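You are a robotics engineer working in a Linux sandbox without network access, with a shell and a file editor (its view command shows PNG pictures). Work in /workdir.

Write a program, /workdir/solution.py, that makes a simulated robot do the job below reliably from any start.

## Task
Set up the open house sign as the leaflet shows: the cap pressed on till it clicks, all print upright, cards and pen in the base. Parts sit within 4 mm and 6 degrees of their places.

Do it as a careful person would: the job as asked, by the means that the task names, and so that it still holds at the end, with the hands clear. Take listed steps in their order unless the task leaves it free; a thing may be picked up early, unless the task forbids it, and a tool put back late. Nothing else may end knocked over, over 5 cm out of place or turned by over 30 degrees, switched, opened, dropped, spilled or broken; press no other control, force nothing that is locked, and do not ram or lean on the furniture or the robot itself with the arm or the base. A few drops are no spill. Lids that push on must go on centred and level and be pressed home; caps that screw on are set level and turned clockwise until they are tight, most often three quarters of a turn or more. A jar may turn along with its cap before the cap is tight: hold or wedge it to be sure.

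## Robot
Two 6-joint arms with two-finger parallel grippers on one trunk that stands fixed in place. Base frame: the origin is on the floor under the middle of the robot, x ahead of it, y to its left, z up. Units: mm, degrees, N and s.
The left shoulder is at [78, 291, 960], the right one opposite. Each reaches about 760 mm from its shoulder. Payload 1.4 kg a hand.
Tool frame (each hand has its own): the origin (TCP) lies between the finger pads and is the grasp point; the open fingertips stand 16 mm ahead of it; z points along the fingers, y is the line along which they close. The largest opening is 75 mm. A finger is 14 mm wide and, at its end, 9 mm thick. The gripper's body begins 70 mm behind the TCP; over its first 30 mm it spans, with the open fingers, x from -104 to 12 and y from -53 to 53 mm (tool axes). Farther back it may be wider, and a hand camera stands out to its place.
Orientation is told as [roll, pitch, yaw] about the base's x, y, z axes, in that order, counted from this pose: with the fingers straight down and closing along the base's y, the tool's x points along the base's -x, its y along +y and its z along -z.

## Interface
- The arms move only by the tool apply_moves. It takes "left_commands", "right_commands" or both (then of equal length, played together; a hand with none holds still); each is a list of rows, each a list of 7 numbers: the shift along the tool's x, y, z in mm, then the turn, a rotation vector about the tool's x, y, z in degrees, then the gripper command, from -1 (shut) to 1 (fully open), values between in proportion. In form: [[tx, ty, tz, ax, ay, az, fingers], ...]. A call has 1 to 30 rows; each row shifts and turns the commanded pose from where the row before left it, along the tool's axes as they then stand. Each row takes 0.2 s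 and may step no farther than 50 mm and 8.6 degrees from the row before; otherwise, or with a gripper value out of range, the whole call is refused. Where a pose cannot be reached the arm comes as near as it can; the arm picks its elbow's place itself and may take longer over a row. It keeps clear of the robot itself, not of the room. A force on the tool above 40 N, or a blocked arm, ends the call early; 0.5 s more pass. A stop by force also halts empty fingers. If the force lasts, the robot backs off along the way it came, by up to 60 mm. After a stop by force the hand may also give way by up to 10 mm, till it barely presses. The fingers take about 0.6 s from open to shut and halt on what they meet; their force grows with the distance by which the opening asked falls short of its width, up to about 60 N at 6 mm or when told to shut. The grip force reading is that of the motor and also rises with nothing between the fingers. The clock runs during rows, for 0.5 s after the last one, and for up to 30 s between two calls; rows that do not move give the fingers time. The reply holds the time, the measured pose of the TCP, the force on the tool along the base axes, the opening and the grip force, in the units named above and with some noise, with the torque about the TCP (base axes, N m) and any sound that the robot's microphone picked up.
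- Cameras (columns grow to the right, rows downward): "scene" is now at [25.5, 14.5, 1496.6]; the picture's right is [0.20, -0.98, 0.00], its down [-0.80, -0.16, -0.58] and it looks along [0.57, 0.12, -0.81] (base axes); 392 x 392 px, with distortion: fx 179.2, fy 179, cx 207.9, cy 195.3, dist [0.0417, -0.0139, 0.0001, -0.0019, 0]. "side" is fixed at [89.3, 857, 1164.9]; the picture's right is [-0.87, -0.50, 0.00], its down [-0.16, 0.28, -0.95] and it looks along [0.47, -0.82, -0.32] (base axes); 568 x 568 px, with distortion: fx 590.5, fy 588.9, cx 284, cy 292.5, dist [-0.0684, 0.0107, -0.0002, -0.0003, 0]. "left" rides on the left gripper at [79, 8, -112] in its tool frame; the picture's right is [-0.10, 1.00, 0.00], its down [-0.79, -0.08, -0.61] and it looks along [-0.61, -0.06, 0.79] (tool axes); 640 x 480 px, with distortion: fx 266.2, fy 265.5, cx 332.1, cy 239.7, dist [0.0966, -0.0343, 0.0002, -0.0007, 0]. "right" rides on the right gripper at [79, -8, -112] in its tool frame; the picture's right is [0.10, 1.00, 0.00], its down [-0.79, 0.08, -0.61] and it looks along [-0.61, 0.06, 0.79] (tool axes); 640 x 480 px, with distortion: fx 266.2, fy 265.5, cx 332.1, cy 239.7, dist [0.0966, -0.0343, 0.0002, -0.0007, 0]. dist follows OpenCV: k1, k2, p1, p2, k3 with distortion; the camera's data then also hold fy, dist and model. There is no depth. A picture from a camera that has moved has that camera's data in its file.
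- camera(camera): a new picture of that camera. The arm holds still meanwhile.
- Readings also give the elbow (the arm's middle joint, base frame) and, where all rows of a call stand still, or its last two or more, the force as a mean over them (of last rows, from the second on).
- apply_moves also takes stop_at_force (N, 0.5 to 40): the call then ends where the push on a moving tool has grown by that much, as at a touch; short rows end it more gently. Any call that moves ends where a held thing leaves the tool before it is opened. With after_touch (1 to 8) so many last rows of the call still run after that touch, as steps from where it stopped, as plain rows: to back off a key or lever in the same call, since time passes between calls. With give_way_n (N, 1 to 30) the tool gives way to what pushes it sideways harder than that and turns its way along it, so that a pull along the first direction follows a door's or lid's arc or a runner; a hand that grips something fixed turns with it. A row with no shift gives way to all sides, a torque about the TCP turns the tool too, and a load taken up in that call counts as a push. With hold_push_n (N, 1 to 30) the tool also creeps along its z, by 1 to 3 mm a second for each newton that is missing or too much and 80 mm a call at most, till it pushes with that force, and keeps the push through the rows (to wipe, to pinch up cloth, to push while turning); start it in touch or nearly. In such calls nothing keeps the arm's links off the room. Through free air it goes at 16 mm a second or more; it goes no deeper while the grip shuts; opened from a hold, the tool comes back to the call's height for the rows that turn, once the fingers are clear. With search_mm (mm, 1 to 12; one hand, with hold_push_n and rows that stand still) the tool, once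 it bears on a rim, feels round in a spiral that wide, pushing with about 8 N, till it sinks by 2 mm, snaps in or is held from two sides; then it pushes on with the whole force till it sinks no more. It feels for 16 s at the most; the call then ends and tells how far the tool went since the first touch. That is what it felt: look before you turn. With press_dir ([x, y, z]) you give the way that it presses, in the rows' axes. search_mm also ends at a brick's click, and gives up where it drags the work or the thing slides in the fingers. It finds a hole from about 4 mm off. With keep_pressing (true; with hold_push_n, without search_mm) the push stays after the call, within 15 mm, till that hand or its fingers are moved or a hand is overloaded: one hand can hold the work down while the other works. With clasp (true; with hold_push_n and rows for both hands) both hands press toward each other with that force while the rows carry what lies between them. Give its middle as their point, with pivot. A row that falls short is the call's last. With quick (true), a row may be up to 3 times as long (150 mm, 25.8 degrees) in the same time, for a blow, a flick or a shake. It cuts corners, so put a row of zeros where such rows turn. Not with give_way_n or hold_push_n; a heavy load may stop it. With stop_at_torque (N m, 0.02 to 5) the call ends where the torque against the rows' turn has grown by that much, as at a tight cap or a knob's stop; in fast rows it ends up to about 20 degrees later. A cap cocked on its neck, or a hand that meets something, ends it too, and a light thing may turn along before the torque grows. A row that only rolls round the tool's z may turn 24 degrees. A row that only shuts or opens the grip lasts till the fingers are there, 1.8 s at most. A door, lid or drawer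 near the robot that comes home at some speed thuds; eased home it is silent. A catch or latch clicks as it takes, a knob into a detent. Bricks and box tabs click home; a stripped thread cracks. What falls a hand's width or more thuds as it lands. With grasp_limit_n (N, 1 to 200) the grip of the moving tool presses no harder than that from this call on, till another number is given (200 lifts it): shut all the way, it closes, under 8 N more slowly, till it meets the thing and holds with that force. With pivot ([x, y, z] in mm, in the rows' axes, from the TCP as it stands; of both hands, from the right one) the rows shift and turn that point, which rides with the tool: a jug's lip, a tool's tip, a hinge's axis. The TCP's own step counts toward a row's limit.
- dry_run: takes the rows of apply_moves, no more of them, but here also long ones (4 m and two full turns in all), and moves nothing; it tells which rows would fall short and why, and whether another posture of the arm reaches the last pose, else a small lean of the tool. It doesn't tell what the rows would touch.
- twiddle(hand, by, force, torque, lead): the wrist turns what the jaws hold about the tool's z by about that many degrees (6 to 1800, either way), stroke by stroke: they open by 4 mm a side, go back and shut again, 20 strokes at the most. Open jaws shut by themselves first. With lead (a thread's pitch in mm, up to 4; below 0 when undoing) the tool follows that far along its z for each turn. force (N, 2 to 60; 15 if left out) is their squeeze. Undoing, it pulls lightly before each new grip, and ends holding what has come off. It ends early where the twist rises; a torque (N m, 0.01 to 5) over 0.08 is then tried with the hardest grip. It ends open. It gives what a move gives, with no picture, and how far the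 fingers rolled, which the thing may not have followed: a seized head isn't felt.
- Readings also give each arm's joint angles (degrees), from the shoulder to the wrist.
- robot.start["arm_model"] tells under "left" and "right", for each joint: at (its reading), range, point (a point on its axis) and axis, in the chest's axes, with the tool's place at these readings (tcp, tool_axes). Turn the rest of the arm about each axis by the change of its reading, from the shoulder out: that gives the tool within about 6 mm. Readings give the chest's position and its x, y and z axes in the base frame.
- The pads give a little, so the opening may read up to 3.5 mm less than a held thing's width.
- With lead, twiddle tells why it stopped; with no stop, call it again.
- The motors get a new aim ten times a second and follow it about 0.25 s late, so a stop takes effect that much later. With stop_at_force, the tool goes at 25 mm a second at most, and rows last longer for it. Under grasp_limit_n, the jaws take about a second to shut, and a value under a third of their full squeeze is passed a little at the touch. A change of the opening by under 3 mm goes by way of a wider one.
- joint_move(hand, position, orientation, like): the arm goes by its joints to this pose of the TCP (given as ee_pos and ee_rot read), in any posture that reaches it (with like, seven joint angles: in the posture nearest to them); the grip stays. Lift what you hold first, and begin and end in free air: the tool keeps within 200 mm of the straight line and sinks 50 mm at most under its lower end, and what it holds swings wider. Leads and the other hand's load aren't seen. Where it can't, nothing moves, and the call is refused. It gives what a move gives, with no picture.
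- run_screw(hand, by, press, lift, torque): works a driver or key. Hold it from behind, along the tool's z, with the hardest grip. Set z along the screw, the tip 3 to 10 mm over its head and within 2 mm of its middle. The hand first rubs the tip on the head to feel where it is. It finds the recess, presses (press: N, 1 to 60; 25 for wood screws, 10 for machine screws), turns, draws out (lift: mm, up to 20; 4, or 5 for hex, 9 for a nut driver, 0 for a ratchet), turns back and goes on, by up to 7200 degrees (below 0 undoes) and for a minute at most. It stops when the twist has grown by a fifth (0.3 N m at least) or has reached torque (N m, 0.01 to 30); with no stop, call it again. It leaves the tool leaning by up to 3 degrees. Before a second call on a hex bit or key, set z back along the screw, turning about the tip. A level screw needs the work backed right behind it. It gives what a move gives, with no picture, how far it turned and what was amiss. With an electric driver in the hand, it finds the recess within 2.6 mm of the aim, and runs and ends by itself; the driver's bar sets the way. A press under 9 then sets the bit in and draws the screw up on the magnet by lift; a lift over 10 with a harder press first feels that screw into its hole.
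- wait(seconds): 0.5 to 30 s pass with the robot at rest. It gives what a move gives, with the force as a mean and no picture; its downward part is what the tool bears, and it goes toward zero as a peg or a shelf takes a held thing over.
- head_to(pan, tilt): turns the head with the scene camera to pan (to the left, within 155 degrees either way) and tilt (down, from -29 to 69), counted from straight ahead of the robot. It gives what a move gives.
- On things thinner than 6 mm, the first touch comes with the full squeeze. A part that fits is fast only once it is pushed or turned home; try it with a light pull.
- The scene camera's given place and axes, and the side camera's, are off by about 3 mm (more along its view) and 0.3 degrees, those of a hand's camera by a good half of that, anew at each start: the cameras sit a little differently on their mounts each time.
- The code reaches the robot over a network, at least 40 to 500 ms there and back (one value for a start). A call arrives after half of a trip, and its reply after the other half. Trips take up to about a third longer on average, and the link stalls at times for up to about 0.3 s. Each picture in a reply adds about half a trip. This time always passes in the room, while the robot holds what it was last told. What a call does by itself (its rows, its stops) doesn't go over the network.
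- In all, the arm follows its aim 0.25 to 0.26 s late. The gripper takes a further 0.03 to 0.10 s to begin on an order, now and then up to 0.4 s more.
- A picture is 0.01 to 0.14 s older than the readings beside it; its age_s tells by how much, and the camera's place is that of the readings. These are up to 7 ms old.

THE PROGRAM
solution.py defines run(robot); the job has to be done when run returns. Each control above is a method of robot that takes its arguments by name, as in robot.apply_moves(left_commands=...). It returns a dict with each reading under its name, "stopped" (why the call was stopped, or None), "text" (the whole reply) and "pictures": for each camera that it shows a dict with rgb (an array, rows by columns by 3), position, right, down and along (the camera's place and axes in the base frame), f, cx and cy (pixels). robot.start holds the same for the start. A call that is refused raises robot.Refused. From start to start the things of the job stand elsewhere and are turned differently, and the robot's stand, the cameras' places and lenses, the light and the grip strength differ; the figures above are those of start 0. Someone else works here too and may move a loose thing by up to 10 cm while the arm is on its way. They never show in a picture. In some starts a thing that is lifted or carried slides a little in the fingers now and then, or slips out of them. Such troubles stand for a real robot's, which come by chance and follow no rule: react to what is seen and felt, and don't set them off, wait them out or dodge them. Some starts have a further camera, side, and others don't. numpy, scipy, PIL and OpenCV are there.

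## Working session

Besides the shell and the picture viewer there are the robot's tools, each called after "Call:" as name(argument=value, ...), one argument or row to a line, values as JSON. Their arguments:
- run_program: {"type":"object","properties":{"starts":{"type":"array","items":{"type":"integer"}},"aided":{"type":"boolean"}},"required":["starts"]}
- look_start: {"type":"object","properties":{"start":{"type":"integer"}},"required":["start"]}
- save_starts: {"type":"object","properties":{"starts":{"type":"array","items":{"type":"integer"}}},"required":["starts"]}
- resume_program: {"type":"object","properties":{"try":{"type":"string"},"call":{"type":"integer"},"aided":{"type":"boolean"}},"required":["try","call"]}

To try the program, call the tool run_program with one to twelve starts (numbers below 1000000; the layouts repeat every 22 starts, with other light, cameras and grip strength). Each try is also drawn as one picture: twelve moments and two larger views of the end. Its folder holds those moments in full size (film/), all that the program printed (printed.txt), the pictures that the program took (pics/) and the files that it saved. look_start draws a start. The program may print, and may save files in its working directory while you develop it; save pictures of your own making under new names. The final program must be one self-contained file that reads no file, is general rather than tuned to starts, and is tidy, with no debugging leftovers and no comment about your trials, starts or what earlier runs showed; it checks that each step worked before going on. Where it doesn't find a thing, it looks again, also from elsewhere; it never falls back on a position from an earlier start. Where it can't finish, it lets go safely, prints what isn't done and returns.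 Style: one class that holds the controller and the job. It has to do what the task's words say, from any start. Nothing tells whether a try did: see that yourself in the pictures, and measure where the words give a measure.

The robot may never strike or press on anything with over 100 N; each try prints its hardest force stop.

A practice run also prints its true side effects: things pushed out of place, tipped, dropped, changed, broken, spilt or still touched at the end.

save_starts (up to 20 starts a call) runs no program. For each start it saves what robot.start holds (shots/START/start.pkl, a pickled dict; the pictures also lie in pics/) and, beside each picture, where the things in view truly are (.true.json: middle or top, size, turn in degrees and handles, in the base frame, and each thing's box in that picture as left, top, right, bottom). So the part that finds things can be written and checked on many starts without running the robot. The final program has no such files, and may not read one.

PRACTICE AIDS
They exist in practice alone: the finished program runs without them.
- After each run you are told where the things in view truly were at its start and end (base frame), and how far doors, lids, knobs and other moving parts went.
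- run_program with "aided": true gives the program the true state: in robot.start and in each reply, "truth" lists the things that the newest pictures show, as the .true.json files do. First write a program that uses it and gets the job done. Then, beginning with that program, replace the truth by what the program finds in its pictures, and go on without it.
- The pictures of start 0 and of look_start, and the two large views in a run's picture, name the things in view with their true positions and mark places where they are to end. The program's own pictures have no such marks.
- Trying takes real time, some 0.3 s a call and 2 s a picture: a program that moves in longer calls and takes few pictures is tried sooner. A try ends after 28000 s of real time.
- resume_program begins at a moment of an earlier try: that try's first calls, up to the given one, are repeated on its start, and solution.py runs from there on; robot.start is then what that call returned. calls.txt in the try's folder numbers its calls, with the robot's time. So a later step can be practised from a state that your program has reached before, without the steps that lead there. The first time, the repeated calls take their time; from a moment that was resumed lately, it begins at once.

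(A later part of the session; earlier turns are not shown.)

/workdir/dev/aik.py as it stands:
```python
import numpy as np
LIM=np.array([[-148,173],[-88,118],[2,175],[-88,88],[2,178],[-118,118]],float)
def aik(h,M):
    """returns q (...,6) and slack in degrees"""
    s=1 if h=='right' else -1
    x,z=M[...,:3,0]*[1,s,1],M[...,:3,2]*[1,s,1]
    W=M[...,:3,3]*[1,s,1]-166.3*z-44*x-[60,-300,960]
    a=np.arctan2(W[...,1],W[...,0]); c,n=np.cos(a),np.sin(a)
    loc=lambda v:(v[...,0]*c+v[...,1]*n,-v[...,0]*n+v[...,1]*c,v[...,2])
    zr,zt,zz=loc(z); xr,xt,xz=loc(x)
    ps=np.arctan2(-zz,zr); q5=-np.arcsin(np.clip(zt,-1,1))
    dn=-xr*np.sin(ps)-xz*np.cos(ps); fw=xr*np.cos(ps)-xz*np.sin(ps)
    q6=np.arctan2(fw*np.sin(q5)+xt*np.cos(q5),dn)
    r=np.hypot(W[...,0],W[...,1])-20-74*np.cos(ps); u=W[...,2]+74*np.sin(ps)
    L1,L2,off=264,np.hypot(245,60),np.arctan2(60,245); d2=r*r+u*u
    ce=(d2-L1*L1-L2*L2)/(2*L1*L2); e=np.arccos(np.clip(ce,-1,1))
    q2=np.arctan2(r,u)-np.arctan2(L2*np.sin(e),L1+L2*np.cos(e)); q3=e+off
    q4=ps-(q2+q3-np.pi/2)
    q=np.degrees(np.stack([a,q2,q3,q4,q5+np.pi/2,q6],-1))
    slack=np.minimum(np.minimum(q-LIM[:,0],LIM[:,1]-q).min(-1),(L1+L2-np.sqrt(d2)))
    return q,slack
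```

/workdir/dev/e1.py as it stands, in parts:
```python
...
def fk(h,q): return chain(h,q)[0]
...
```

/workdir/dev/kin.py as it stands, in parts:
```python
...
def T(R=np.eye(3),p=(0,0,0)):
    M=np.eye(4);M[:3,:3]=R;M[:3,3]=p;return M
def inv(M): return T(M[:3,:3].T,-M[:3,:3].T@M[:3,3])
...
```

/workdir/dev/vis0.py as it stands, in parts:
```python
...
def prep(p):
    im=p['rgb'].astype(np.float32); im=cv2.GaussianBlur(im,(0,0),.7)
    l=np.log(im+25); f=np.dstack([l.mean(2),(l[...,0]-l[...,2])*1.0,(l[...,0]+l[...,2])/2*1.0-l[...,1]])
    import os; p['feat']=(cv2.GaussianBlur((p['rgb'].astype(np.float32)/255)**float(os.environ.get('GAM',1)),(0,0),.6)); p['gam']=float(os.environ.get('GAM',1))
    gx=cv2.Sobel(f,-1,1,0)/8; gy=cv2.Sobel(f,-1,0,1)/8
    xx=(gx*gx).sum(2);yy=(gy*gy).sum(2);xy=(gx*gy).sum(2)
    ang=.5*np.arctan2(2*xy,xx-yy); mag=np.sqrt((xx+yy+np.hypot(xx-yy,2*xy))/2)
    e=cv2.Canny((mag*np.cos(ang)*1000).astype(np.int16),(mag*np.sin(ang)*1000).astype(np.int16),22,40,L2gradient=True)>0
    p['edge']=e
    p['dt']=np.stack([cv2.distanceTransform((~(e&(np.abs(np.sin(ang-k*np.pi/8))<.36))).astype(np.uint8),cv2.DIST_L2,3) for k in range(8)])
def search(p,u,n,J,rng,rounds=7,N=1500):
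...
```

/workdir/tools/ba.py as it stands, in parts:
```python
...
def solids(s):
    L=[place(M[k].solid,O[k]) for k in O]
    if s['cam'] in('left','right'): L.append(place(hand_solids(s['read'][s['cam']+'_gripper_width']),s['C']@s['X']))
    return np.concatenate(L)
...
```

View /workdir/view/a.png

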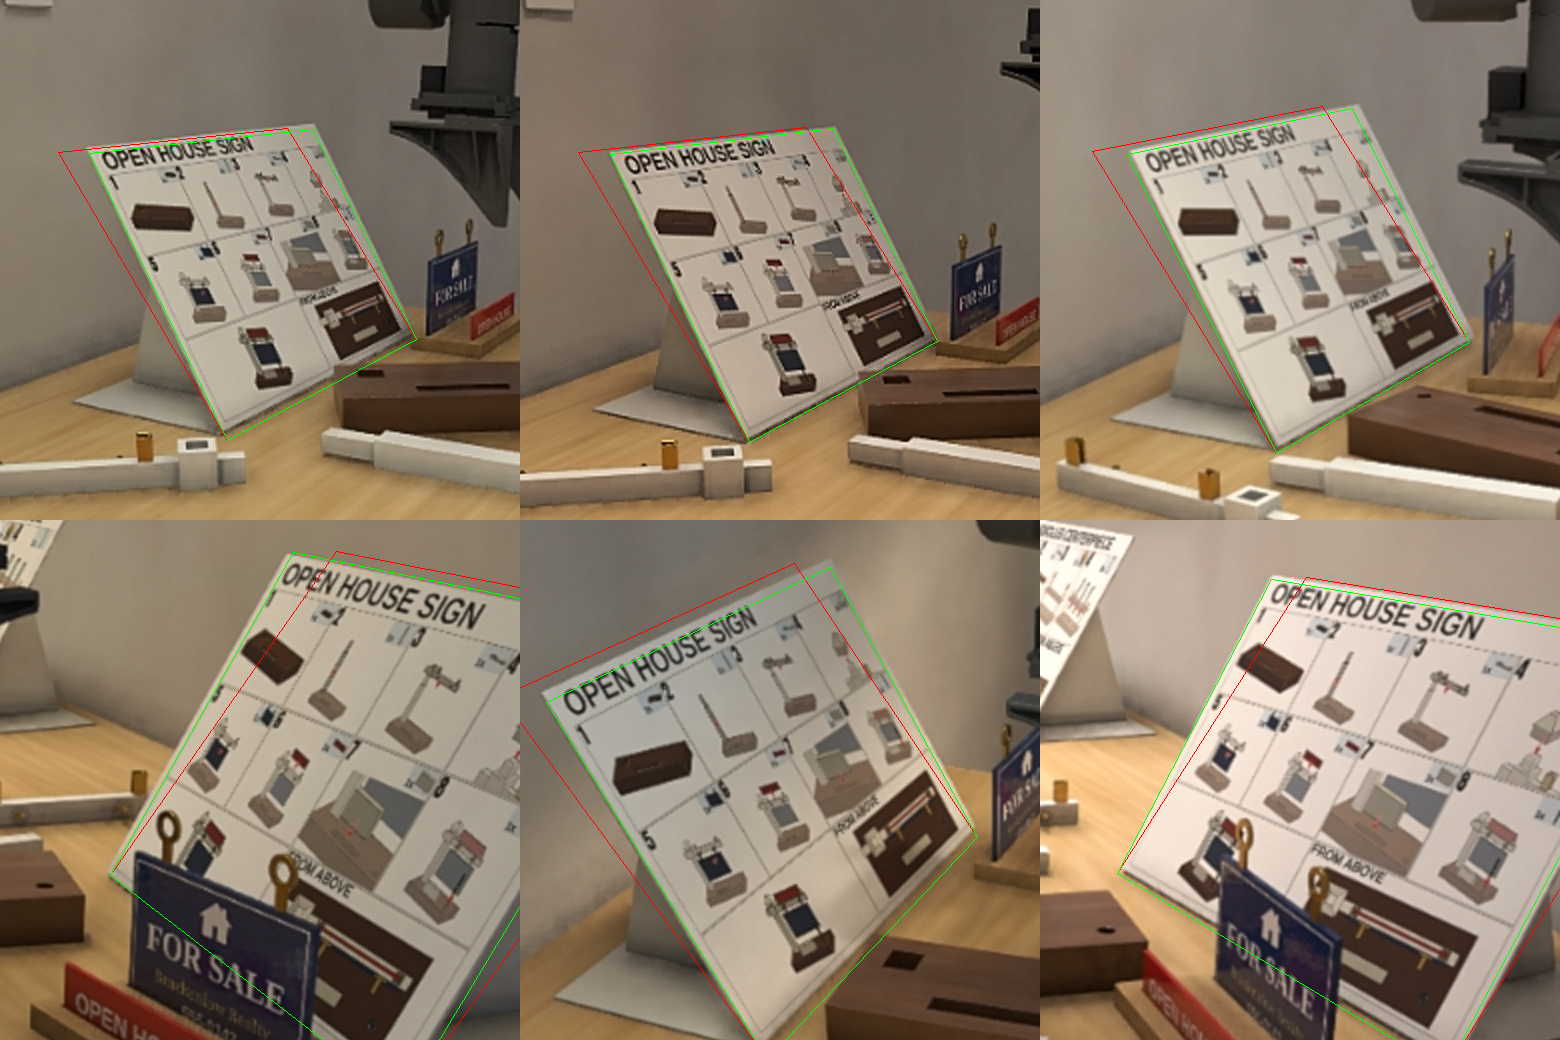

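```bash
mkdir -p /workdir/src; cd /workdir; cat > src/a_geom.py <<'E'
"""Sets up the open house sign: base, post, arm, cap, panel, strip, cards and pen.

The parts' edges are fitted to the pictures, and one Kalman filter keeps both their poses and
the errors of the arms' readings. Grasps, hand-overs and ways are planned from that estimate.
Units are mm, N and degrees; only rotation vectors and twists are in radians.
"""
import itertools
from types import SimpleNamespace as Record

import cv2
import numpy as np
from scipy.spatial.transform import Rotation

X, Y, Z = np.eye(3)
HANDS = ('left', 'right')
OTHER = {'left': 'right', 'right': 'left'}
TABLE = 740.0


# ---------------------------------------------------------------- rigid motions

def unit(v):
    v = np.asarray(v, float)
    return v / np.maximum(np.linalg.norm(v, axis=-1, keepdims=True), 1e-12)


def skew(v):
    return np.cross(np.eye(3), np.asarray(v, float)[..., None, :])


def shift(offset):
    offset = np.asarray(offset, float)
    pose = np.tile(np.eye(4), offset.shape[:-1] + (1, 1))
    pose[..., :3, 3] = offset
    return pose


def turn(axis, degrees):
    angle = np.radians(degrees)[..., None, None]
    k = skew(axis)
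    pose = shift(np.zeros(angle.shape[:-2] + (3,)))
    pose[..., :3, :3] += np.sin(angle) * k + (1 - np.cos(angle)) * (k @ k)
    return pose


def frame(origin, z, towards_x):
    """The pose at origin with this z axis and its x axis as near to towards_x as may be."""
    z = unit(z)
    y = unit(np.cross(z, towards_x))
    pose = shift(origin + 0 * y)
    pose[..., :3, :3] = np.stack(np.broadcast_arrays(np.cross(y, z), y, z), -1)
    return pose


def inverse(pose):
    back = shift(-np.einsum('...ji,...j->...i', pose[..., :3, :3], pose[..., :3, 3]))
    back[..., :3, :3] = np.swapaxes(pose[..., :3, :3], -1, -2)
    return back


def carry(pose, points):
    """Points of the pose's frame in the outer frame; many poses give many sets of points."""
    moved = np.asarray(points, float) @ np.swapaxes(pose[..., :3, :3], -1, -2)
    return moved + (pose[..., None, :3, 3] if np.ndim(points) > 1 else pose[..., :3, 3])


def motion(twist):
    pose = shift(twist[:3])
    pose[:3, :3] = Rotation.from_rotvec(np.array(twist[3:])).as_matrix()
    return pose


def twist_of(pose):
    return np.r_[pose[:3, 3], Rotation.from_matrix(pose[:3, :3]).as_rotvec()]


def adjoint(pose):
    r = pose[:3, :3]
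    return np.block([[r, skew(pose[:3, 3]) @ r], [0 * r, r]])


def spread(mm, degrees):
    """Standard deviations of a twist."""
    return np.r_[np.broadcast_to(mm, 3), np.radians(np.broadcast_to(degrees, 3))]


def apart(a, b, point=(0, 0, 0)):
    """How far two poses differ: in mm at the point, and in degrees."""
    cosine = (np.einsum('...ij,...ij->...', a[..., :3, :3], b[..., :3, :3]) - 1) / 2
    return (np.linalg.norm(carry(a, point) - carry(b, point), axis=-1),
            np.degrees(np.arccos(np.clip(cosine, -1, 1))))


# ---------------------------------------------------------------- the arms

SIDE = {'left': -1, 'right': 1}
SHOULDER = {hand: np.array([60., -300. * side, 960.]) for hand, side in SIDE.items()}
LINKS = np.array([[0, 0, 0], [20, 0, 0], [0, 0, 264], [-60, 0, 245], [0, 0, 74], [0, 0, 0.]])
TCP = np.array([44, 0, 166.3])
LIMITS = np.array([[-148, 173], [-88, 118], [2, 175], [-88, 88], [2, 178], [-118, 118.]])
STIFFNESS = np.array([80, 80, 80, 10, 10, 10.])           # N m per radian
FRICTION = np.array([.4, 1.15, .9, 1.25, .95, .88])       # degrees that a sliding joint trails
FINGERS_DOWN = np.diag([-1., 1., -1.])
FINGERTIP = 16.
OPEN = 75.


def chain(hand, q):
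    """The tool's pose, and a point and the axis of each joint, for joint angles q."""
    side = SIDE[hand]
    pose = shift(SHOULDER[hand])
    points, axes = [], []
    for j, axis in enumerate((Z * side, Y, Y, Y, X * side, Z * side)):
        pose = pose @ shift(LINKS[j]) @ turn(axis, q[..., j] - (90 if j == 4 else 0))
        points.append(pose[..., :3, 3])
        axes.append(pose[..., :3, :3] @ axis)
    return pose @ shift(TCP), np.stack(points, -2), np.stack(axes, -2)


def jacobian(hand, q, point):
    """Speed of a point that rides with the tool, and the tool's spin, per radian of each joint."""
    _, points, axes = chain(hand, q)
    return np.vstack([np.cross(axes, point - points).T, axes.T])


def solve_joints(hand, pose):
    """Joint angles for poses of the tool, and the mm that the elbow could still stretch."""
    mirror = np.array([1, SIDE[hand], 1])
    x, z = pose[..., :3, 0] * mirror, pose[..., :3, 2] * mirror
    wrist = (pose[..., :3, 3] - SHOULDER[hand]) * mirror - TCP[2] * z - TCP[0] * x
    pan = np.arctan2(wrist[..., 1], wrist[..., 0])
    c, s = np.cos(pan), np.sin(pan)
    (z_out, z_side), (x_out, x_side) = [(v[..., 0] * c + v[..., 1] * s, v[..., 1] * c - v[..., 0] * s)
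                                        for v in (z, x)]
    pitch = np.arctan2(-z[..., 2], z_out)
    swing = -np.arcsin(np.clip(z_side, -1, 1))
    c, s = np.cos(pitch), np.sin(pitch)
    roll = np.arctan2((x_out * c - x[..., 2] * s) * np.sin(swing) + x_side * np.cos(swing),
                      -x_out * s - x[..., 2] * c)
    out = np.hypot(wrist[..., 0], wrist[..., 1]) - LINKS[1, 0] - LINKS[4, 2] * c
    up = wrist[..., 2] + LINKS[4, 2] * s
    upper, fore, span = LINKS[2, 2], np.linalg.norm(LINKS[3]), np.hypot(out, up)
    bend = np.arccos(np.clip((span ** 2 - upper ** 2 - fore ** 2) / (2 * upper * fore), -1, 1))
    lift = np.arctan2(out, up) - np.arctan2(fore * np.sin(bend), upper + fore * np.cos(bend))
    elbow = bend + np.arctan2(-LINKS[3, 0], LINKS[3, 2])
    q = np.stack([pan, lift, elbow, pitch + np.pi / 2 - lift - elbow, swing + np.pi / 2, roll], -1)
    return np.degrees(q), upper + fore - span


def gravity_torque(points, axes, tool):
    """The arm's own weight about each joint, N m."""
    masses = ((1, 1.2, points[..., 1:3, :].mean(-2)), (2, 1., points[..., 2:4, :].mean(-2)),
              (4, .5, points[..., 4, :]), (5, .9, carry(tool, (-44, 0, -100))))
    return sum((np.arange(6) <= last) * (np.cross(centre[..., None, :] - points, -Z) * axes).sum(-1) * kg * 9.81e-3
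               for last, kg, centre in masses)


E
cat > src/b_shapes.py <<'E'
# ---------------------------------------------------------------- shapes
# A part's frame has x to the right, y to the back and z up, as it stands in the finished sign.

# Log brightness, log red/green and log green/blue beside the table's: means, then spreads.
COLOURS = {'white': ((.40, -.17, -.28), (.50, .08, .09)), 'brown': ((-.65, .11, -.05), (.33, .09, .14)),
           'hole': ((-1.5, .17, 0), (.45, .25, .3)), 'gold': ((-.4, .10, .45), (.55, .15, .22)),
           'black': ((-1.5, -.08, -.2), (.45, .15, .2)), 'navy': ((-1., -.33, -.72), (.55, .2, .22)),
           'red': ((-.65, .75, -.05), (.55, .28, .22))}
HUES = list(COLOURS)


def quad(x0, x1, y0, y1, z):
    return np.array([[x0, y0, z], [x1, y0, z], [x1, y1, z], [x0, y1, z]], float)


def square(width, z, x=0, y=0):
    return quad(x - width / 2, x + width / 2, y - width / 2, y + width / 2, z)


def circle(centre, radius, u, v):
    angles = np.arange(12) * np.pi / 6
    return centre + radius * 1.023 * (np.outer(np.cos(angles), u) + np.outer(np.sin(angles), v))


def edge(a, b, face=0 * Z, other_face=0 * Z, radii=(0, 0), outline=False):
    """A row: the ends, the normals of the faces beside it, a rod's radii, whether only an outline shows."""
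    return np.r_[a, b, face, other_face, radii, outline]


def dots(points, colour, face, other_face=None):
    """Rows: a place and its colour. With two faces, a place beside their edge that lacks the colour."""
    rest = np.r_[face, face if other_face is None else other_face, HUES.index(colour), other_face is None]
    return [np.r_[point, rest] for point in points]


def piece(edges=(), solids=(), boxes=(), marks=()):
    return Record(edges=list(edges), solids=list(solids), boxes=list(boxes), dots=list(marks))


def prism(low, high, colour=None, draw='bottom top sides', outline=False):
    """The convex solid between two quads."""
    corners = np.vstack([low, high])
    faces = [low, high] + [np.array([low[i - 1], low[i], high[i], high[i - 1]]) for i in range(4)]
    normals = [unit(np.cross(f[2] - f[0], f[3] - f[1])) for f in faces]
    normals = [n * np.sign(n @ (f.mean(0) - corners.mean(0))) for n, f in zip(normals, faces)]
    made = piece(solids=[[np.r_[n, n @ f[0]] for n, f in zip(normals, faces)]],
                 boxes=[[corners.min(0), corners.max(0)]])

    def fractions(a, b):
        count = min(int(np.linalg.norm(b - a) / 22) + 1, 6)
        return (np.arange(count)[:, None] + .5) / count

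    for i in range(4):
        for kind, a, b, m, n in (('bottom', low[i - 1], low[i], 0, 2 + i), ('top', high[i - 1], high[i], 1, 2 + i),
                                 ('sides', low[i], high[i], 2 + i, 2 + (i + 1) % 4)):
            if kind in draw:
                made.edges.append(edge(a, b, normals[m], normals[n], outline=outline))
            if colour and (kind in draw or not draw):
                beside = a + (b - a) * fractions(a, b) + 4 * (normals[m] + normals[n])
                made.dots += dots(beside, colour, normals[m], normals[n])
    for f, n in zip(faces, normals):
        if colour and min(np.linalg.norm(f[1] - f[0]), np.linalg.norm(f[2] - f[1])) > 8:
            made.dots += dots([(f[0] * (1 - s) + f[1] * s) * (1 - t) + (f[3] * (1 - s) + f[2] * s) * t
                               for s in fractions(f[0], f[1]) for t in fractions(f[1], f[2])], colour, n)
    return made


def block(x0, x1, y0, y1, z0, z1, *args, **kwargs):
    return prism(quad(x0, x1, y0, y1, z0), quad(x0, x1, y0, y1, z1), *args, **kwargs)


def rim(corners):
    return piece(edge(a, b, Z, Z) for a, b in zip(corners, np.roll(corners, 1, 0)))


def rod(points, *radii):
    radii = np.broadcast_to(radii, 2)
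    return piece(edge(a, b, radii=radii * s) for a, b in zip(points, points[1:]) for s in (1, -1))


def paint(colour, face, *points):
    return piece(marks=dots(points, colour, face))


def shape(*pieces, boxes=None):
    """Edges and coloured dots for the cameras, solids that hide things, boxes and balls that collide."""
    made = Record(**{key: np.array([row for p in pieces for row in getattr(p, key)], float)
                     for key in ('edges', 'solids', 'boxes', 'dots')})
    if boxes is not None:
        made.boxes = np.array(boxes, float)
    made.dots = made.dots.reshape(-1, 11)
    depth = (np.einsum('sfk,nk->nsf', made.solids[..., :3], made.dots[:, :3]) - made.solids[..., 3]).max(2)
    made.dots = made.dots[np.where(made.dots[:, 10] > 0, depth.min(1) > -.5, depth.min(1) > 3)]
    low, high = made.boxes[:, 0].min(0), made.boxes[:, 1].max(0)
    made.centre = (low + high) / 2
    made.corners = np.array([c for box in made.boxes for c in itertools.product(*box.T)])
    made.points = np.unique([p for a, b in made.boxes for p in itertools.product(
        *[np.linspace(s, t, int((t - s) / 40) + 2) for s, t in zip(a, b)])], axis=0)
    return made


SOCKET = np.array([-90, 22, 38.])
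SLOT = np.array([-5, -30, 38.])
PEN_HOLE = np.array([100, -30, 38.])
RINGS = np.array([[-50, 0, 127.3], [50, 0, 127.3]])
PEGS = np.array([[[x, -7, 12], [x, -27, 17.5]] for x in (65, 165)])

SHAPES = {
    'base': shape(block(-125, 125, -55, 55, 0, 38, 'brown'), rim(square(26.8, 38, *SOCKET[:2])),
                  rim(quad(-50.75, 40.75, -38.8, -21.2, 38)), rim(circle(PEN_HOLE, 6.9, X, Y)),
                  paint('hole', Z, *square(10, 38, *SOCKET[:2]), PEN_HOLE, *(SLOT + np.outer(range(-36, 37, 12), X))),
                  boxes=[[(-125, -21, 0), (125, 55, 38)], [(-125, -55, 0), (125, -39, 38)],
                         [(-125, -55, 0), (-51, 55, 38)], [(41, -55, 0), (125, 55, 38)]]),
    'leaflet': shape(block(-210, 210, 0, 3, 0, 304, None, outline=True),
                     paint('white', -Y, *[(x, 0, z) for x in (-200, -150, -60, -20) for z in range(15, 100, 20)],
                           *[(x, 0, z) for x in (-203, 203) for z in range(20, 300, 30)]),
                     paint('brown', -Y, *[(x, 0, z) for x in (45, 70, 150, 175) for z in (22, 34, 72)]),
                     piece(marks=dots([(x, 0, -14) for x in range(-200, 201, 25)]
                                      + [(x, 0, z) for x in (-220, 220) for z in range(20, 300, 30)], 'white', -Y, Y))),
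    'panel': shape(block(-80, 80, -2.5, 2.5, 0, 105, 'navy', outline=True),
                   *[rod(circle(ring, 8.4, X, Z)[np.arange(-2, 9)], 2.6) for ring in RINGS],
                   paint('gold', -Y, *[ring + offset for ring in RINGS for offset in (8.4 * X, -8.4 * X, -14 * Z)]),
                   boxes=[[(-80, -2.5, 0), (80, 2.5, 105)]] + [[r + (-11, -2.5, -22), r + (11, 2.5, 11)] for r in RINGS]),
    'strip': shape(block(-75, 75, -2, 2, 0, 42, 'red', outline=True)),
    'arm': shape(prism(square(32, 0), square(32, 35), 'white'), rim(square(18.8, 35)),
                 block(-40, -15, -7, 7, 0, 24, 'white'), block(15, 205, -7, 7, 0, 24, 'white'),
                 *[block(x, x + 13, -5.5, 5.5, 24, 46, 'gold', '') for x in (36.5, 181)],
                 *[rod(peg, 3) for peg in PEGS],
                 piece(boxes=[[peg.min(0) - (3, 0, 3), peg.max(0) + (3, 0, 3)] for peg in PEGS])),
    'post': shape(prism(square(22, 0), square(26, 3), None, 'bottom'), prism(square(26, 3), square(26, 200), 'white'),
                  prism(square(18, 199), square(18, 255), 'white', 'top sides')),
    'cards': shape(block(-44.5, 44.5, -8, 8, 0, 51, 'white'), paint('navy', -Y, (0, -8, 41), (-2, -8, 40), (2, -8, 40))),
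    'pen': shape(rod([Z, 17 * Z], 1, 5.75), rod([17 * Z, 129 * Z], 5.75), rod([131 * Z, 133.5 * Z], 4.9, 2.2),
                 piece([edge(p - 4 * u, p + 4 * u, v, v) for p in (np.array([0, 0, z]) + 5.4 * v for z in (17, 79, 84))
                        for u in [np.cross(v, Z)]] if False else []),
                 prism(square(9, 19), square(9, 132), 'black', ''), prism(square(2, 0), square(9, 19), None, ''),
                 paint('gold', -Y, (0, -3, 9), (0, -4, 12), (0, -4.5, 15))),
    'cap': shape(prism(square(32, 0), square(32, 19), 'white', 'bottom sides'),
                 prism(square(36, 19), square(13, 36), 'white')),
    'holder': shape(block(-90, 90, -45, 45, 0, 18, None, '')),
    'pen rest': shape(block(-24, 24, -43, -34, 0, 15, None, ''), block(-24, 24, 35, 45, 0, 15, None, ''),
                      block(-5, 5, -45, 45, 0, 6, None, '')),
}


def hand_solids(width):
    """What the gripper hides from a camera, in the tool's frame."""
    pieces = [block(-110, 16, -58, 58, -200, -66)]
    for s in (-1, 1):
        def section(x0, x1, thick, z):
            return quad(x0, x1, *sorted((s * (width / 2 - 1.2), s * (width / 2 + thick))), z)
        pieces += [prism(section(-110, 12, 34, -68), section(-38, 9, 18, -14)),
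                   prism(section(-38, 9, 18, -15), section(-7, 8, 7, 18))]
    return np.array([p.solids[0] for p in pieces])


# Balls (x, z, radius) that fill one finger, and balls (x, y, z, radius) for the rest of the hand.
FINGER_BALLS = np.array([[-2, 12.5, 3.5], [2, 12.5, 3.5], [1, 5, 4.5], [-8, 5, 4.5], [0, -5, 6], [-14, -5, 6],
                         [-2, -17, 8], [-28, -18, 8], [-5, -32, 11], [-27, -33, 11], [-48, -34, 10],
                         [-8, -48, 14], [-40, -50, 14], [-70, -52, 14], [-93, -58, 13]])
HAND_BALLS = np.array([[x, y, -76, 20] for x in (-86, -46, -6) for y in (-35, 0, 35)]
                      + [[-44, 0, z, 36] for z in (-105, -135)] + [[79, 0, -112, 22], [45, 0, -112, 10], [15, 0, -112, 10]])


def hand_balls(width):
    x, z, radius = FINGER_BALLS.T
    return np.vstack([np.c_[x, s * (width / 2 + radius), z, radius] for s in (-1, 1)] + [HAND_BALLS])


def arm_balls(points):
    """Centres and radii of balls along the upper arm, the forearm and the wrist."""
    shares = ((1, .6), (2, 0), (2, .25), (2, .5), (2, .75), (3, 0), (4, 0))
    centres = [points[..., j, :] * (1 - t) + points[..., j + 1, :] * t for j, t in shares]
    return np.stack(centres, -2), np.array([50, 55, 50, 45, 45, 52, 55.])


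def box_distance(points, boxes):
    """Signed distance of points from the nearest of the boxes."""
    nearest = np.inf
    for low, high in boxes:
        out = np.maximum(low - points, points - high)
        deepest = np.maximum(np.maximum(out[..., 0], out[..., 1]), out[..., 2])
        out = np.maximum(out, 0)
        nearest = np.minimum(nearest, np.sqrt(np.einsum('...k,...k->...', out, out)) + np.minimum(deepest, 0))
    return nearest


E
python3 - <<'E'
import re
s=open('/workdir/src/b_shapes.py').read()
old=s[s.index("                 piece([edge(p - 4 * u"):s.index("                 prism(square(9, 19), square(9, 132)")]
s=s.replace(old,"                 piece(edge(np.array([0, 0, z]) + 5.6 * v - 2.5 * u, np.array([0, 0, z]) + 5.6 * v + 2.5 * u, v, v)\n                       for z in (17, 79, 84) for u, v in ((X, Y), (X, -Y), (Y, X), (Y, -X))),\n")
open('/workdir/src/b_shapes.py','w').write(s)
E
cat > src/c_vision.py <<'E'
# ---------------------------------------------------------------- pictures

def project(picture, lens, points):
    """Pixels of points for a camera at the pose lens."""
    local = (points - lens[:3, 3]) @ lens[:3, :3]
    depth = np.maximum(local[..., 2], 1)
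    x, y = local[..., 0] / depth, local[..., 1] / depth
    k1, k2, p1, p2 = picture['dist'][:4]
    r2 = np.minimum(x * x + y * y, 2.6)
    gain = 1 + r2 * (k1 + k2 * r2)
    return np.stack([picture['f'] * (x * gain + 2 * p1 * x * y + p2 * (r2 + 2 * x * x)) + picture['cx'],
                     picture['fy'] * (y * gain + 2 * p2 * x * y + p1 * (r2 + 2 * y * y)) + picture['cy']], -1)


def sight_lines(picture, lens, pixels):
    matrix = np.array([[picture['f'], 0, picture['cx']], [0, picture['fy'], picture['cy']], [0, 0, 1]])
    flat = cv2.undistortPoints(np.array(pixels, float).reshape(-1, 1, 2), matrix, np.array(picture['dist']))[:, 0]
    return unit(np.c_[flat, np.ones(len(flat))] @ lens[:3, :3].T)


def inside_picture(picture, pixels, border=4):
    rows, columns = picture['rgb'].shape[:2]
    return (pixels > border).all(-1) & (pixels < (columns - 1 - border, rows - 1 - border)).all(-1)


def placed(solids, pose):
    normals = solids[..., :3] @ pose[:3, :3].T
    return np.concatenate([normals, (solids[..., 3] + normals @ pose[:3, 3])[..., None]], -1)


def hidden(eye, points, solids):
    """Whether one of the convex solids lies between the eye and each point."""
    blocked = np.zeros(len(points), bool)
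    for planes in solids:
        slope = planes[:, :3] @ (points - eye).T
        at = (planes[:, 3] - .4 - planes[:, :3] @ eye)[:, None] / np.where(abs(slope) < 1e-9, 1e-9, slope)
        blocked |= np.where(slope < 0, at, 0).max(0).clip(0) < np.where(slope < 0, 1, at).min(0).clip(max=1)
    return blocked


def develop(picture):
    """Adds linear light, log colours and, for eight directions, the distance to the nearest edge."""
    rgb = picture['rgb'].astype(np.float32)
    picture['light'] = cv2.GaussianBlur((rgb / 255) ** 2.2, (0, 0), .6)
    soft = cv2.GaussianBlur(rgb, (0, 0), .7)
    red, green, blue = cv2.split(np.log(soft + 8))
    picture['colour'] = np.dstack([(red + green + blue) / 3, red - green, green - blue])
    red, green, blue = cv2.split(np.log(soft + 25))
    tones = np.dstack([(red + green + blue) / 3, red - blue, (red + blue) / 2 - green])
    gx, gy = cv2.Sobel(tones, -1, 1, 0) / 8, cv2.Sobel(tones, -1, 0, 1) / 8
    xx, yy, xy = (gx * gx).sum(2), (gy * gy).sum(2), (gx * gy).sum(2)
    angle = np.arctan2(2 * xy, xx - yy) / 2
    size = 1000 * np.sqrt((xx + yy + np.hypot(xx - yy, 2 * xy)) / 2)
    edges = cv2.Canny((size * np.cos(angle)).astype(np.int16), (size * np.sin(angle)).astype(np.int16),
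                      22, 40, L2gradient=True) > 0
    picture['distance'] = np.stack([
        cv2.distanceTransform(np.uint8(~(edges & (abs(np.sin(angle - k * np.pi / 8)) < .36))), cv2.DIST_L2, 3)
        for k in range(8)])
    return picture


def edge_samples(picture, lens, model, pose, solids):
    """Points on the model's visible edges: pixel, normal, edge number and pixels per twist of the pose."""
    eye = carry(inverse(pose), lens[:3, 3])
    a, b, radii = model.edges[:, :3], model.edges[:, 3:6], model.edges[:, 12:14]
    side = unit(np.cross(b - a, a - eye))
    a, b = a + side * radii[:, :1], b + side * radii[:, 1:]
    counts = np.linalg.norm(np.cross(b - a, unit(a + b - 2 * eye)), axis=1) / np.linalg.norm((a + b) / 2 - eye, axis=1)
    counts = np.clip(np.round(counts * picture['f'] / 4.5), 0, 24).astype(int)
    which = np.repeat(np.arange(len(a)), counts)
    share = (np.arange(len(which)) - (counts.cumsum() - counts)[which] + .7) / (counts[which] + .4)
    local, along = a[which] + (b - a)[which] * share[:, None], unit(b - a)[which]
    rows, view = model.edges[which], unit(eye - local)
    one, two = (rows[:, 6:9] * view).sum(1), (rows[:, 9:12] * view).sum(1)
    shown = np.where(rows[:, 14] > 0, one * two < 0, (np.maximum(one, two) > .08) | (rows[:, 12] != 0))
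    seen_from = inverse(pose) @ lens
    pixels = project(picture, seen_from, local)
    shown &= inside_picture(picture, pixels) & ((local - eye) @ seen_from[:3, 2] > 30)
    shown[shown] = ~hidden(lens[:3, 3], carry(pose, local[shown]), np.vstack([solids, placed(model.solids, pose)]))
    local, along, pixels = local[shown], along[shown], pixels[shown]
    slope = np.stack([(project(picture, seen_from, local + .1 * axis) - pixels) / .1 for axis in (X, Y, Z)], -1)
    tangent = unit(np.einsum('nik,nk->ni', slope, along))
    return Record(pixels=pixels, normal=np.c_[-tangent[:, 1], tangent[:, 0]], which=which[shown],
                  slope=np.concatenate([slope, np.cross(local[:, None], slope)], -1))


def swarm(picture, samples, root, rng):
    """The twist, within the prior whose covariance is root root', that lays the samples on edges."""
    rows, columns = picture['rgb'].shape[:2]
    some = rng.permutation(len(samples.pixels))[:200]
    kind = np.round(np.arctan2(*samples.normal[some].T[::-1]) / (np.pi / 8)).astype(int) % 8
    weight = np.bincount(samples.which)[samples.which[some]] ** -.5
    slope = (samples.slope[some] @ root).reshape(-1, 6)
    stiffness = slope.T @ slope / len(slope)
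    width = np.sqrt(np.trace(stiffness))
    tries = np.vstack([np.zeros(6), rng.normal(size=(3000 if width > 4 else 600, 6))])
    for blur in np.geomspace(max(width / 3, 1.8), 1.3, 6 if width > 4 else 3):
        at = np.rint(samples.pixels[some] + (tries @ slope.T).reshape(len(tries), -1, 2)).astype(int)
        gap = picture['distance'][kind, at[..., 1].clip(0, rows - 1), at[..., 0].clip(0, columns - 1)]
        score = 1 / (1 + (gap / blur) ** 2) @ weight / weight.sum() - .005 * (tries ** 2).sum(1)
        best = tries[np.argsort(-score)[:25]]
        scatter = np.linalg.cholesky(np.linalg.inv(stiffness * (2 / blur) ** 2 + 4 * np.eye(6)))
        tries = np.vstack([best, best[rng.integers(0, 25, 800)] + rng.normal(size=(800, 6)) @ scatter.T])
    return root @ best[0]


def edge_offsets(picture, samples, reach):
    """For each sample, how far along its normal the picture has an edge, and how clear that is."""
    steps = np.arange(-reach - 1, reach + 1.01, .5)
    across = samples.pixels[:, None] + samples.normal[:, None] * steps[:, None]
    tangent = samples.normal[:, None, ::-1] * (1, -1)
    profile = np.mean([cv2.remap(picture['light'], np.float32(across + tangent * s), None, cv2.INTER_CUBIC,
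                                 borderMode=cv2.BORDER_REPLICATE) for s in (-1.4, 0, 1.4)], 0)
    change = profile[:, 2:] - profile[:, :-2]
    change = np.linalg.norm(change - .4 * change.mean(2, keepdims=True), axis=2)
    change /= 2.2 * (profile.mean((1, 2))[:, None] + .006)
    before, here, after, steps = change[:, :-2], change[:, 1:-1], change[:, 2:], steps[2:-2]
    merit = ((here >= before) & (here > after) & (here > .015)) * here / (here + .05) * np.exp(-1.2 * (steps / reach) ** 2)
    best = np.arange(len(merit)), merit.argmax(1)
    before, here, after = before[best], here[best], after[best]
    return (steps[best[1]] + .25 * (before - after) / np.minimum(before - 2 * here + after, -1e-9),
            (merit[best] > 0) * here / (here + .03))


def align(picture, lens, model, start, prior, solids, rng):
    """Fits the model's edges near the pose start; None if too little of it is in view."""
    pose, root, firmness = start, np.linalg.cholesky(prior), np.linalg.inv(prior)
    for share in (1, .3):
        samples = edge_samples(picture, lens, model, pose, solids)
        if len(samples.pixels) < 14:
            return None
        if share * np.sqrt(((samples.slope @ root) ** 2).sum(2).mean()) > 1:
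            pose = pose @ motion(swarm(picture, samples, root * share, rng))
    for reach in (3, 2, 1.5, 1.5):
        samples = edge_samples(picture, lens, model, pose, solids)
        if len(samples.pixels) < 14:
            return None
        offsets, clarity = edge_offsets(picture, samples, reach)
        slope = np.einsum('ni,nik->nk', samples.normal, samples.slope)
        mates = np.bincount(samples.which)[samples.which]
        so_far, step = twist_of(inverse(start) @ pose), np.zeros(6)
        for scale in (reach / 2, reach / 3, reach / 3):
            weight = clarity / (1 + ((offsets - slope @ step) / scale) ** 2) ** 2 / (.3 ** 2 + .17 ** 2 * mates)
            information = slope.T * weight @ slope
            step = np.linalg.solve(information + firmness, slope.T @ (weight * offsets) - firmness @ so_far)
        pose = pose @ motion(step)
    matched = (clarity > 0) & (abs(offsets - slope @ step) < .7)
    return Record(pose=pose, information=information, evidence=(information + firmness) @ (so_far + step),
                  quality=np.average(matched, weights=mates ** -.5), count=len(mates))


def colour_maps(picture, table_colour):
    """For each of the parts' colours, how well each pixel fits it, from 0 to 1."""
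    relative = picture['colour'] - np.float32(table_colour)
    return np.stack([1 / (1 + ((((relative - np.float32(mean)) / np.float32(width)) ** 2).sum(2) / 4) ** 3)
                     for mean, width in COLOURS.values()])


def colour_score(picture, lens, maps, known, model, poses):
    """Up to 1 for poses whose dots have their colours and whose surroundings do not."""
    marks = model.dots
    eyes = carry(inverse(poses), lens[:3, 3])
    view = unit(eyes - model.centre)
    one, two = view @ marks[:, 3:6].T, view @ marks[:, 6:9].T
    inner = marks[:, 10] > 0
    counts = np.where(inner, one > .15, one * two < 0)
    pixels = np.rint(project(picture, lens, carry(poses, marks[:, :3]))).astype(int)
    usable = inside_picture(picture, pixels, 0)
    pixels *= usable[..., None]
    usable &= ~known[pixels[..., 1], pixels[..., 0]]
    value = maps[marks[:, 9].astype(int), pixels[..., 1], pixels[..., 0]]
    value = np.where(usable, value, np.where(inner, .4, .15)) * counts
    mean = [value[:, kind].sum(1) / np.maximum(counts[:, kind].sum(1), 1) for kind in (inner, ~inner)]
    return mean[0] - mean[1]


def likely_poses(picture, lens, maps, known, model, rest, rng):
    """The best few places on the table, by colour, for a model that lies in the pose rest."""
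    height = carry(rest, model.centre)[2]
    centred = shift(-carry(rest, model.centre) * (1, 1, 0)) @ rest
    hue = np.bincount(model.dots[:, 9].astype(int)).argmax()
    pixels = np.argwhere(((maps[hue] > .6) & ~known)[::2, ::2])[:, ::-1] * 2
    if not len(pixels):
        return []
    lines = sight_lines(picture, lens, pixels)
    spots = lens[:3, 3] + lines * ((TABLE + height - lens[2, 3]) / np.minimum(lines[:, 2:], -.05))
    spots = spots[(spots[:, 0] > 180) & (spots[:, 0] < 860) & (abs(spots[:, 1]) < 800), :2]
    if not len(spots):
        return []
    size = np.linalg.norm(np.ptp(model.corners, axis=0))
    spots = np.unique(np.round(spots / 7), axis=0) * 7
    tries = np.c_[spots[rng.integers(0, len(spots), 5000)] + rng.normal(size=(5000, 2)) * 4, rng.uniform(0, 360, 5000)]
    for step in (12, 7, 4, 2.5, 1.5, 0):
        poses = shift(np.c_[tries[:, :2], np.full(len(tries), TABLE)]) @ turn(Z, tries[:, 2]) @ centred
        scores = colour_score(picture, lens, maps, known, model, poses)
        best, free = [], np.ones(len(tries), bool)
        while free.any() and len(best) < (12 if step > 3 else 5):
            best.append(np.flatnonzero(free)[scores[free].argmax()])
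            gap = tries - tries[best[-1]]
            free &= (np.hypot(gap[:, 0], gap[:, 1]) > size / 5) | (np.cos(np.radians(gap[:, 2])) < .85)
        seeds = np.vstack([tries[best], tries[best[:3]] + (0, 0, 180)])
        noise = rng.normal(size=(80, len(seeds), 3)) * step * (1, 1, 130 / size)
        tries = np.vstack([seeds, *(seeds + noise)])
    return [(scores[i], poses[i]) for i in best]


E
cat > tools/build.sh <<'E'
#!/bin/sh
cd /workdir; cat src/[a-z]_*.py > dev/core.py
E
chmod +x tools/build.sh; tools/build.sh; python3 - <<'E'
import sys;sys.path.insert(0,'/workdir/dev')
from core import *
for k,v in SHAPES.items():print(k,len(v.edges),len(v.dots),int(v.dots[:,10].sum()),len(v.points))
import e1
q=np.array([20,30,80,20,60,40.])
for h in HANDS: print(abs(chain(h,q)[0]-e1.fk(h,q)).max(),solve_joints(h,chain(h,q)[0]),gravity_torque(*chain(h,q)[1:],chain(h,q)[0]))
print(skew([1,2,3])@[4,5,6],np.cross([1,2,3],[4,5,6]))
E
```

```text
base 32 188 132 128
leaflet 12 89 52 216
panel 52 114 66 64
strip 12 60 24 30
arm 44 190 96 72
post 24 121 65 40
cards 12 85 49 24
pen 18 61 29 20
cap 20 61 37 16
holder 0 0 0 48
pen rest 0 0 0 40
2.2737367544323206e-13 (array([20., 30., 80., 20., 60., 40.]), np.float64(83.82484294591336)) [0.   9.73 5.84 1.17 0.19 0.  ]
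2.2737367544323206e-13 (array([20., 30., 80., 20., 60., 40.]), np.float64(83.82484294591336)) [0.   9.73 5.84 1.17 0.19 0.  ]
[-3.  6. -3.] [-3  6 -3]
```

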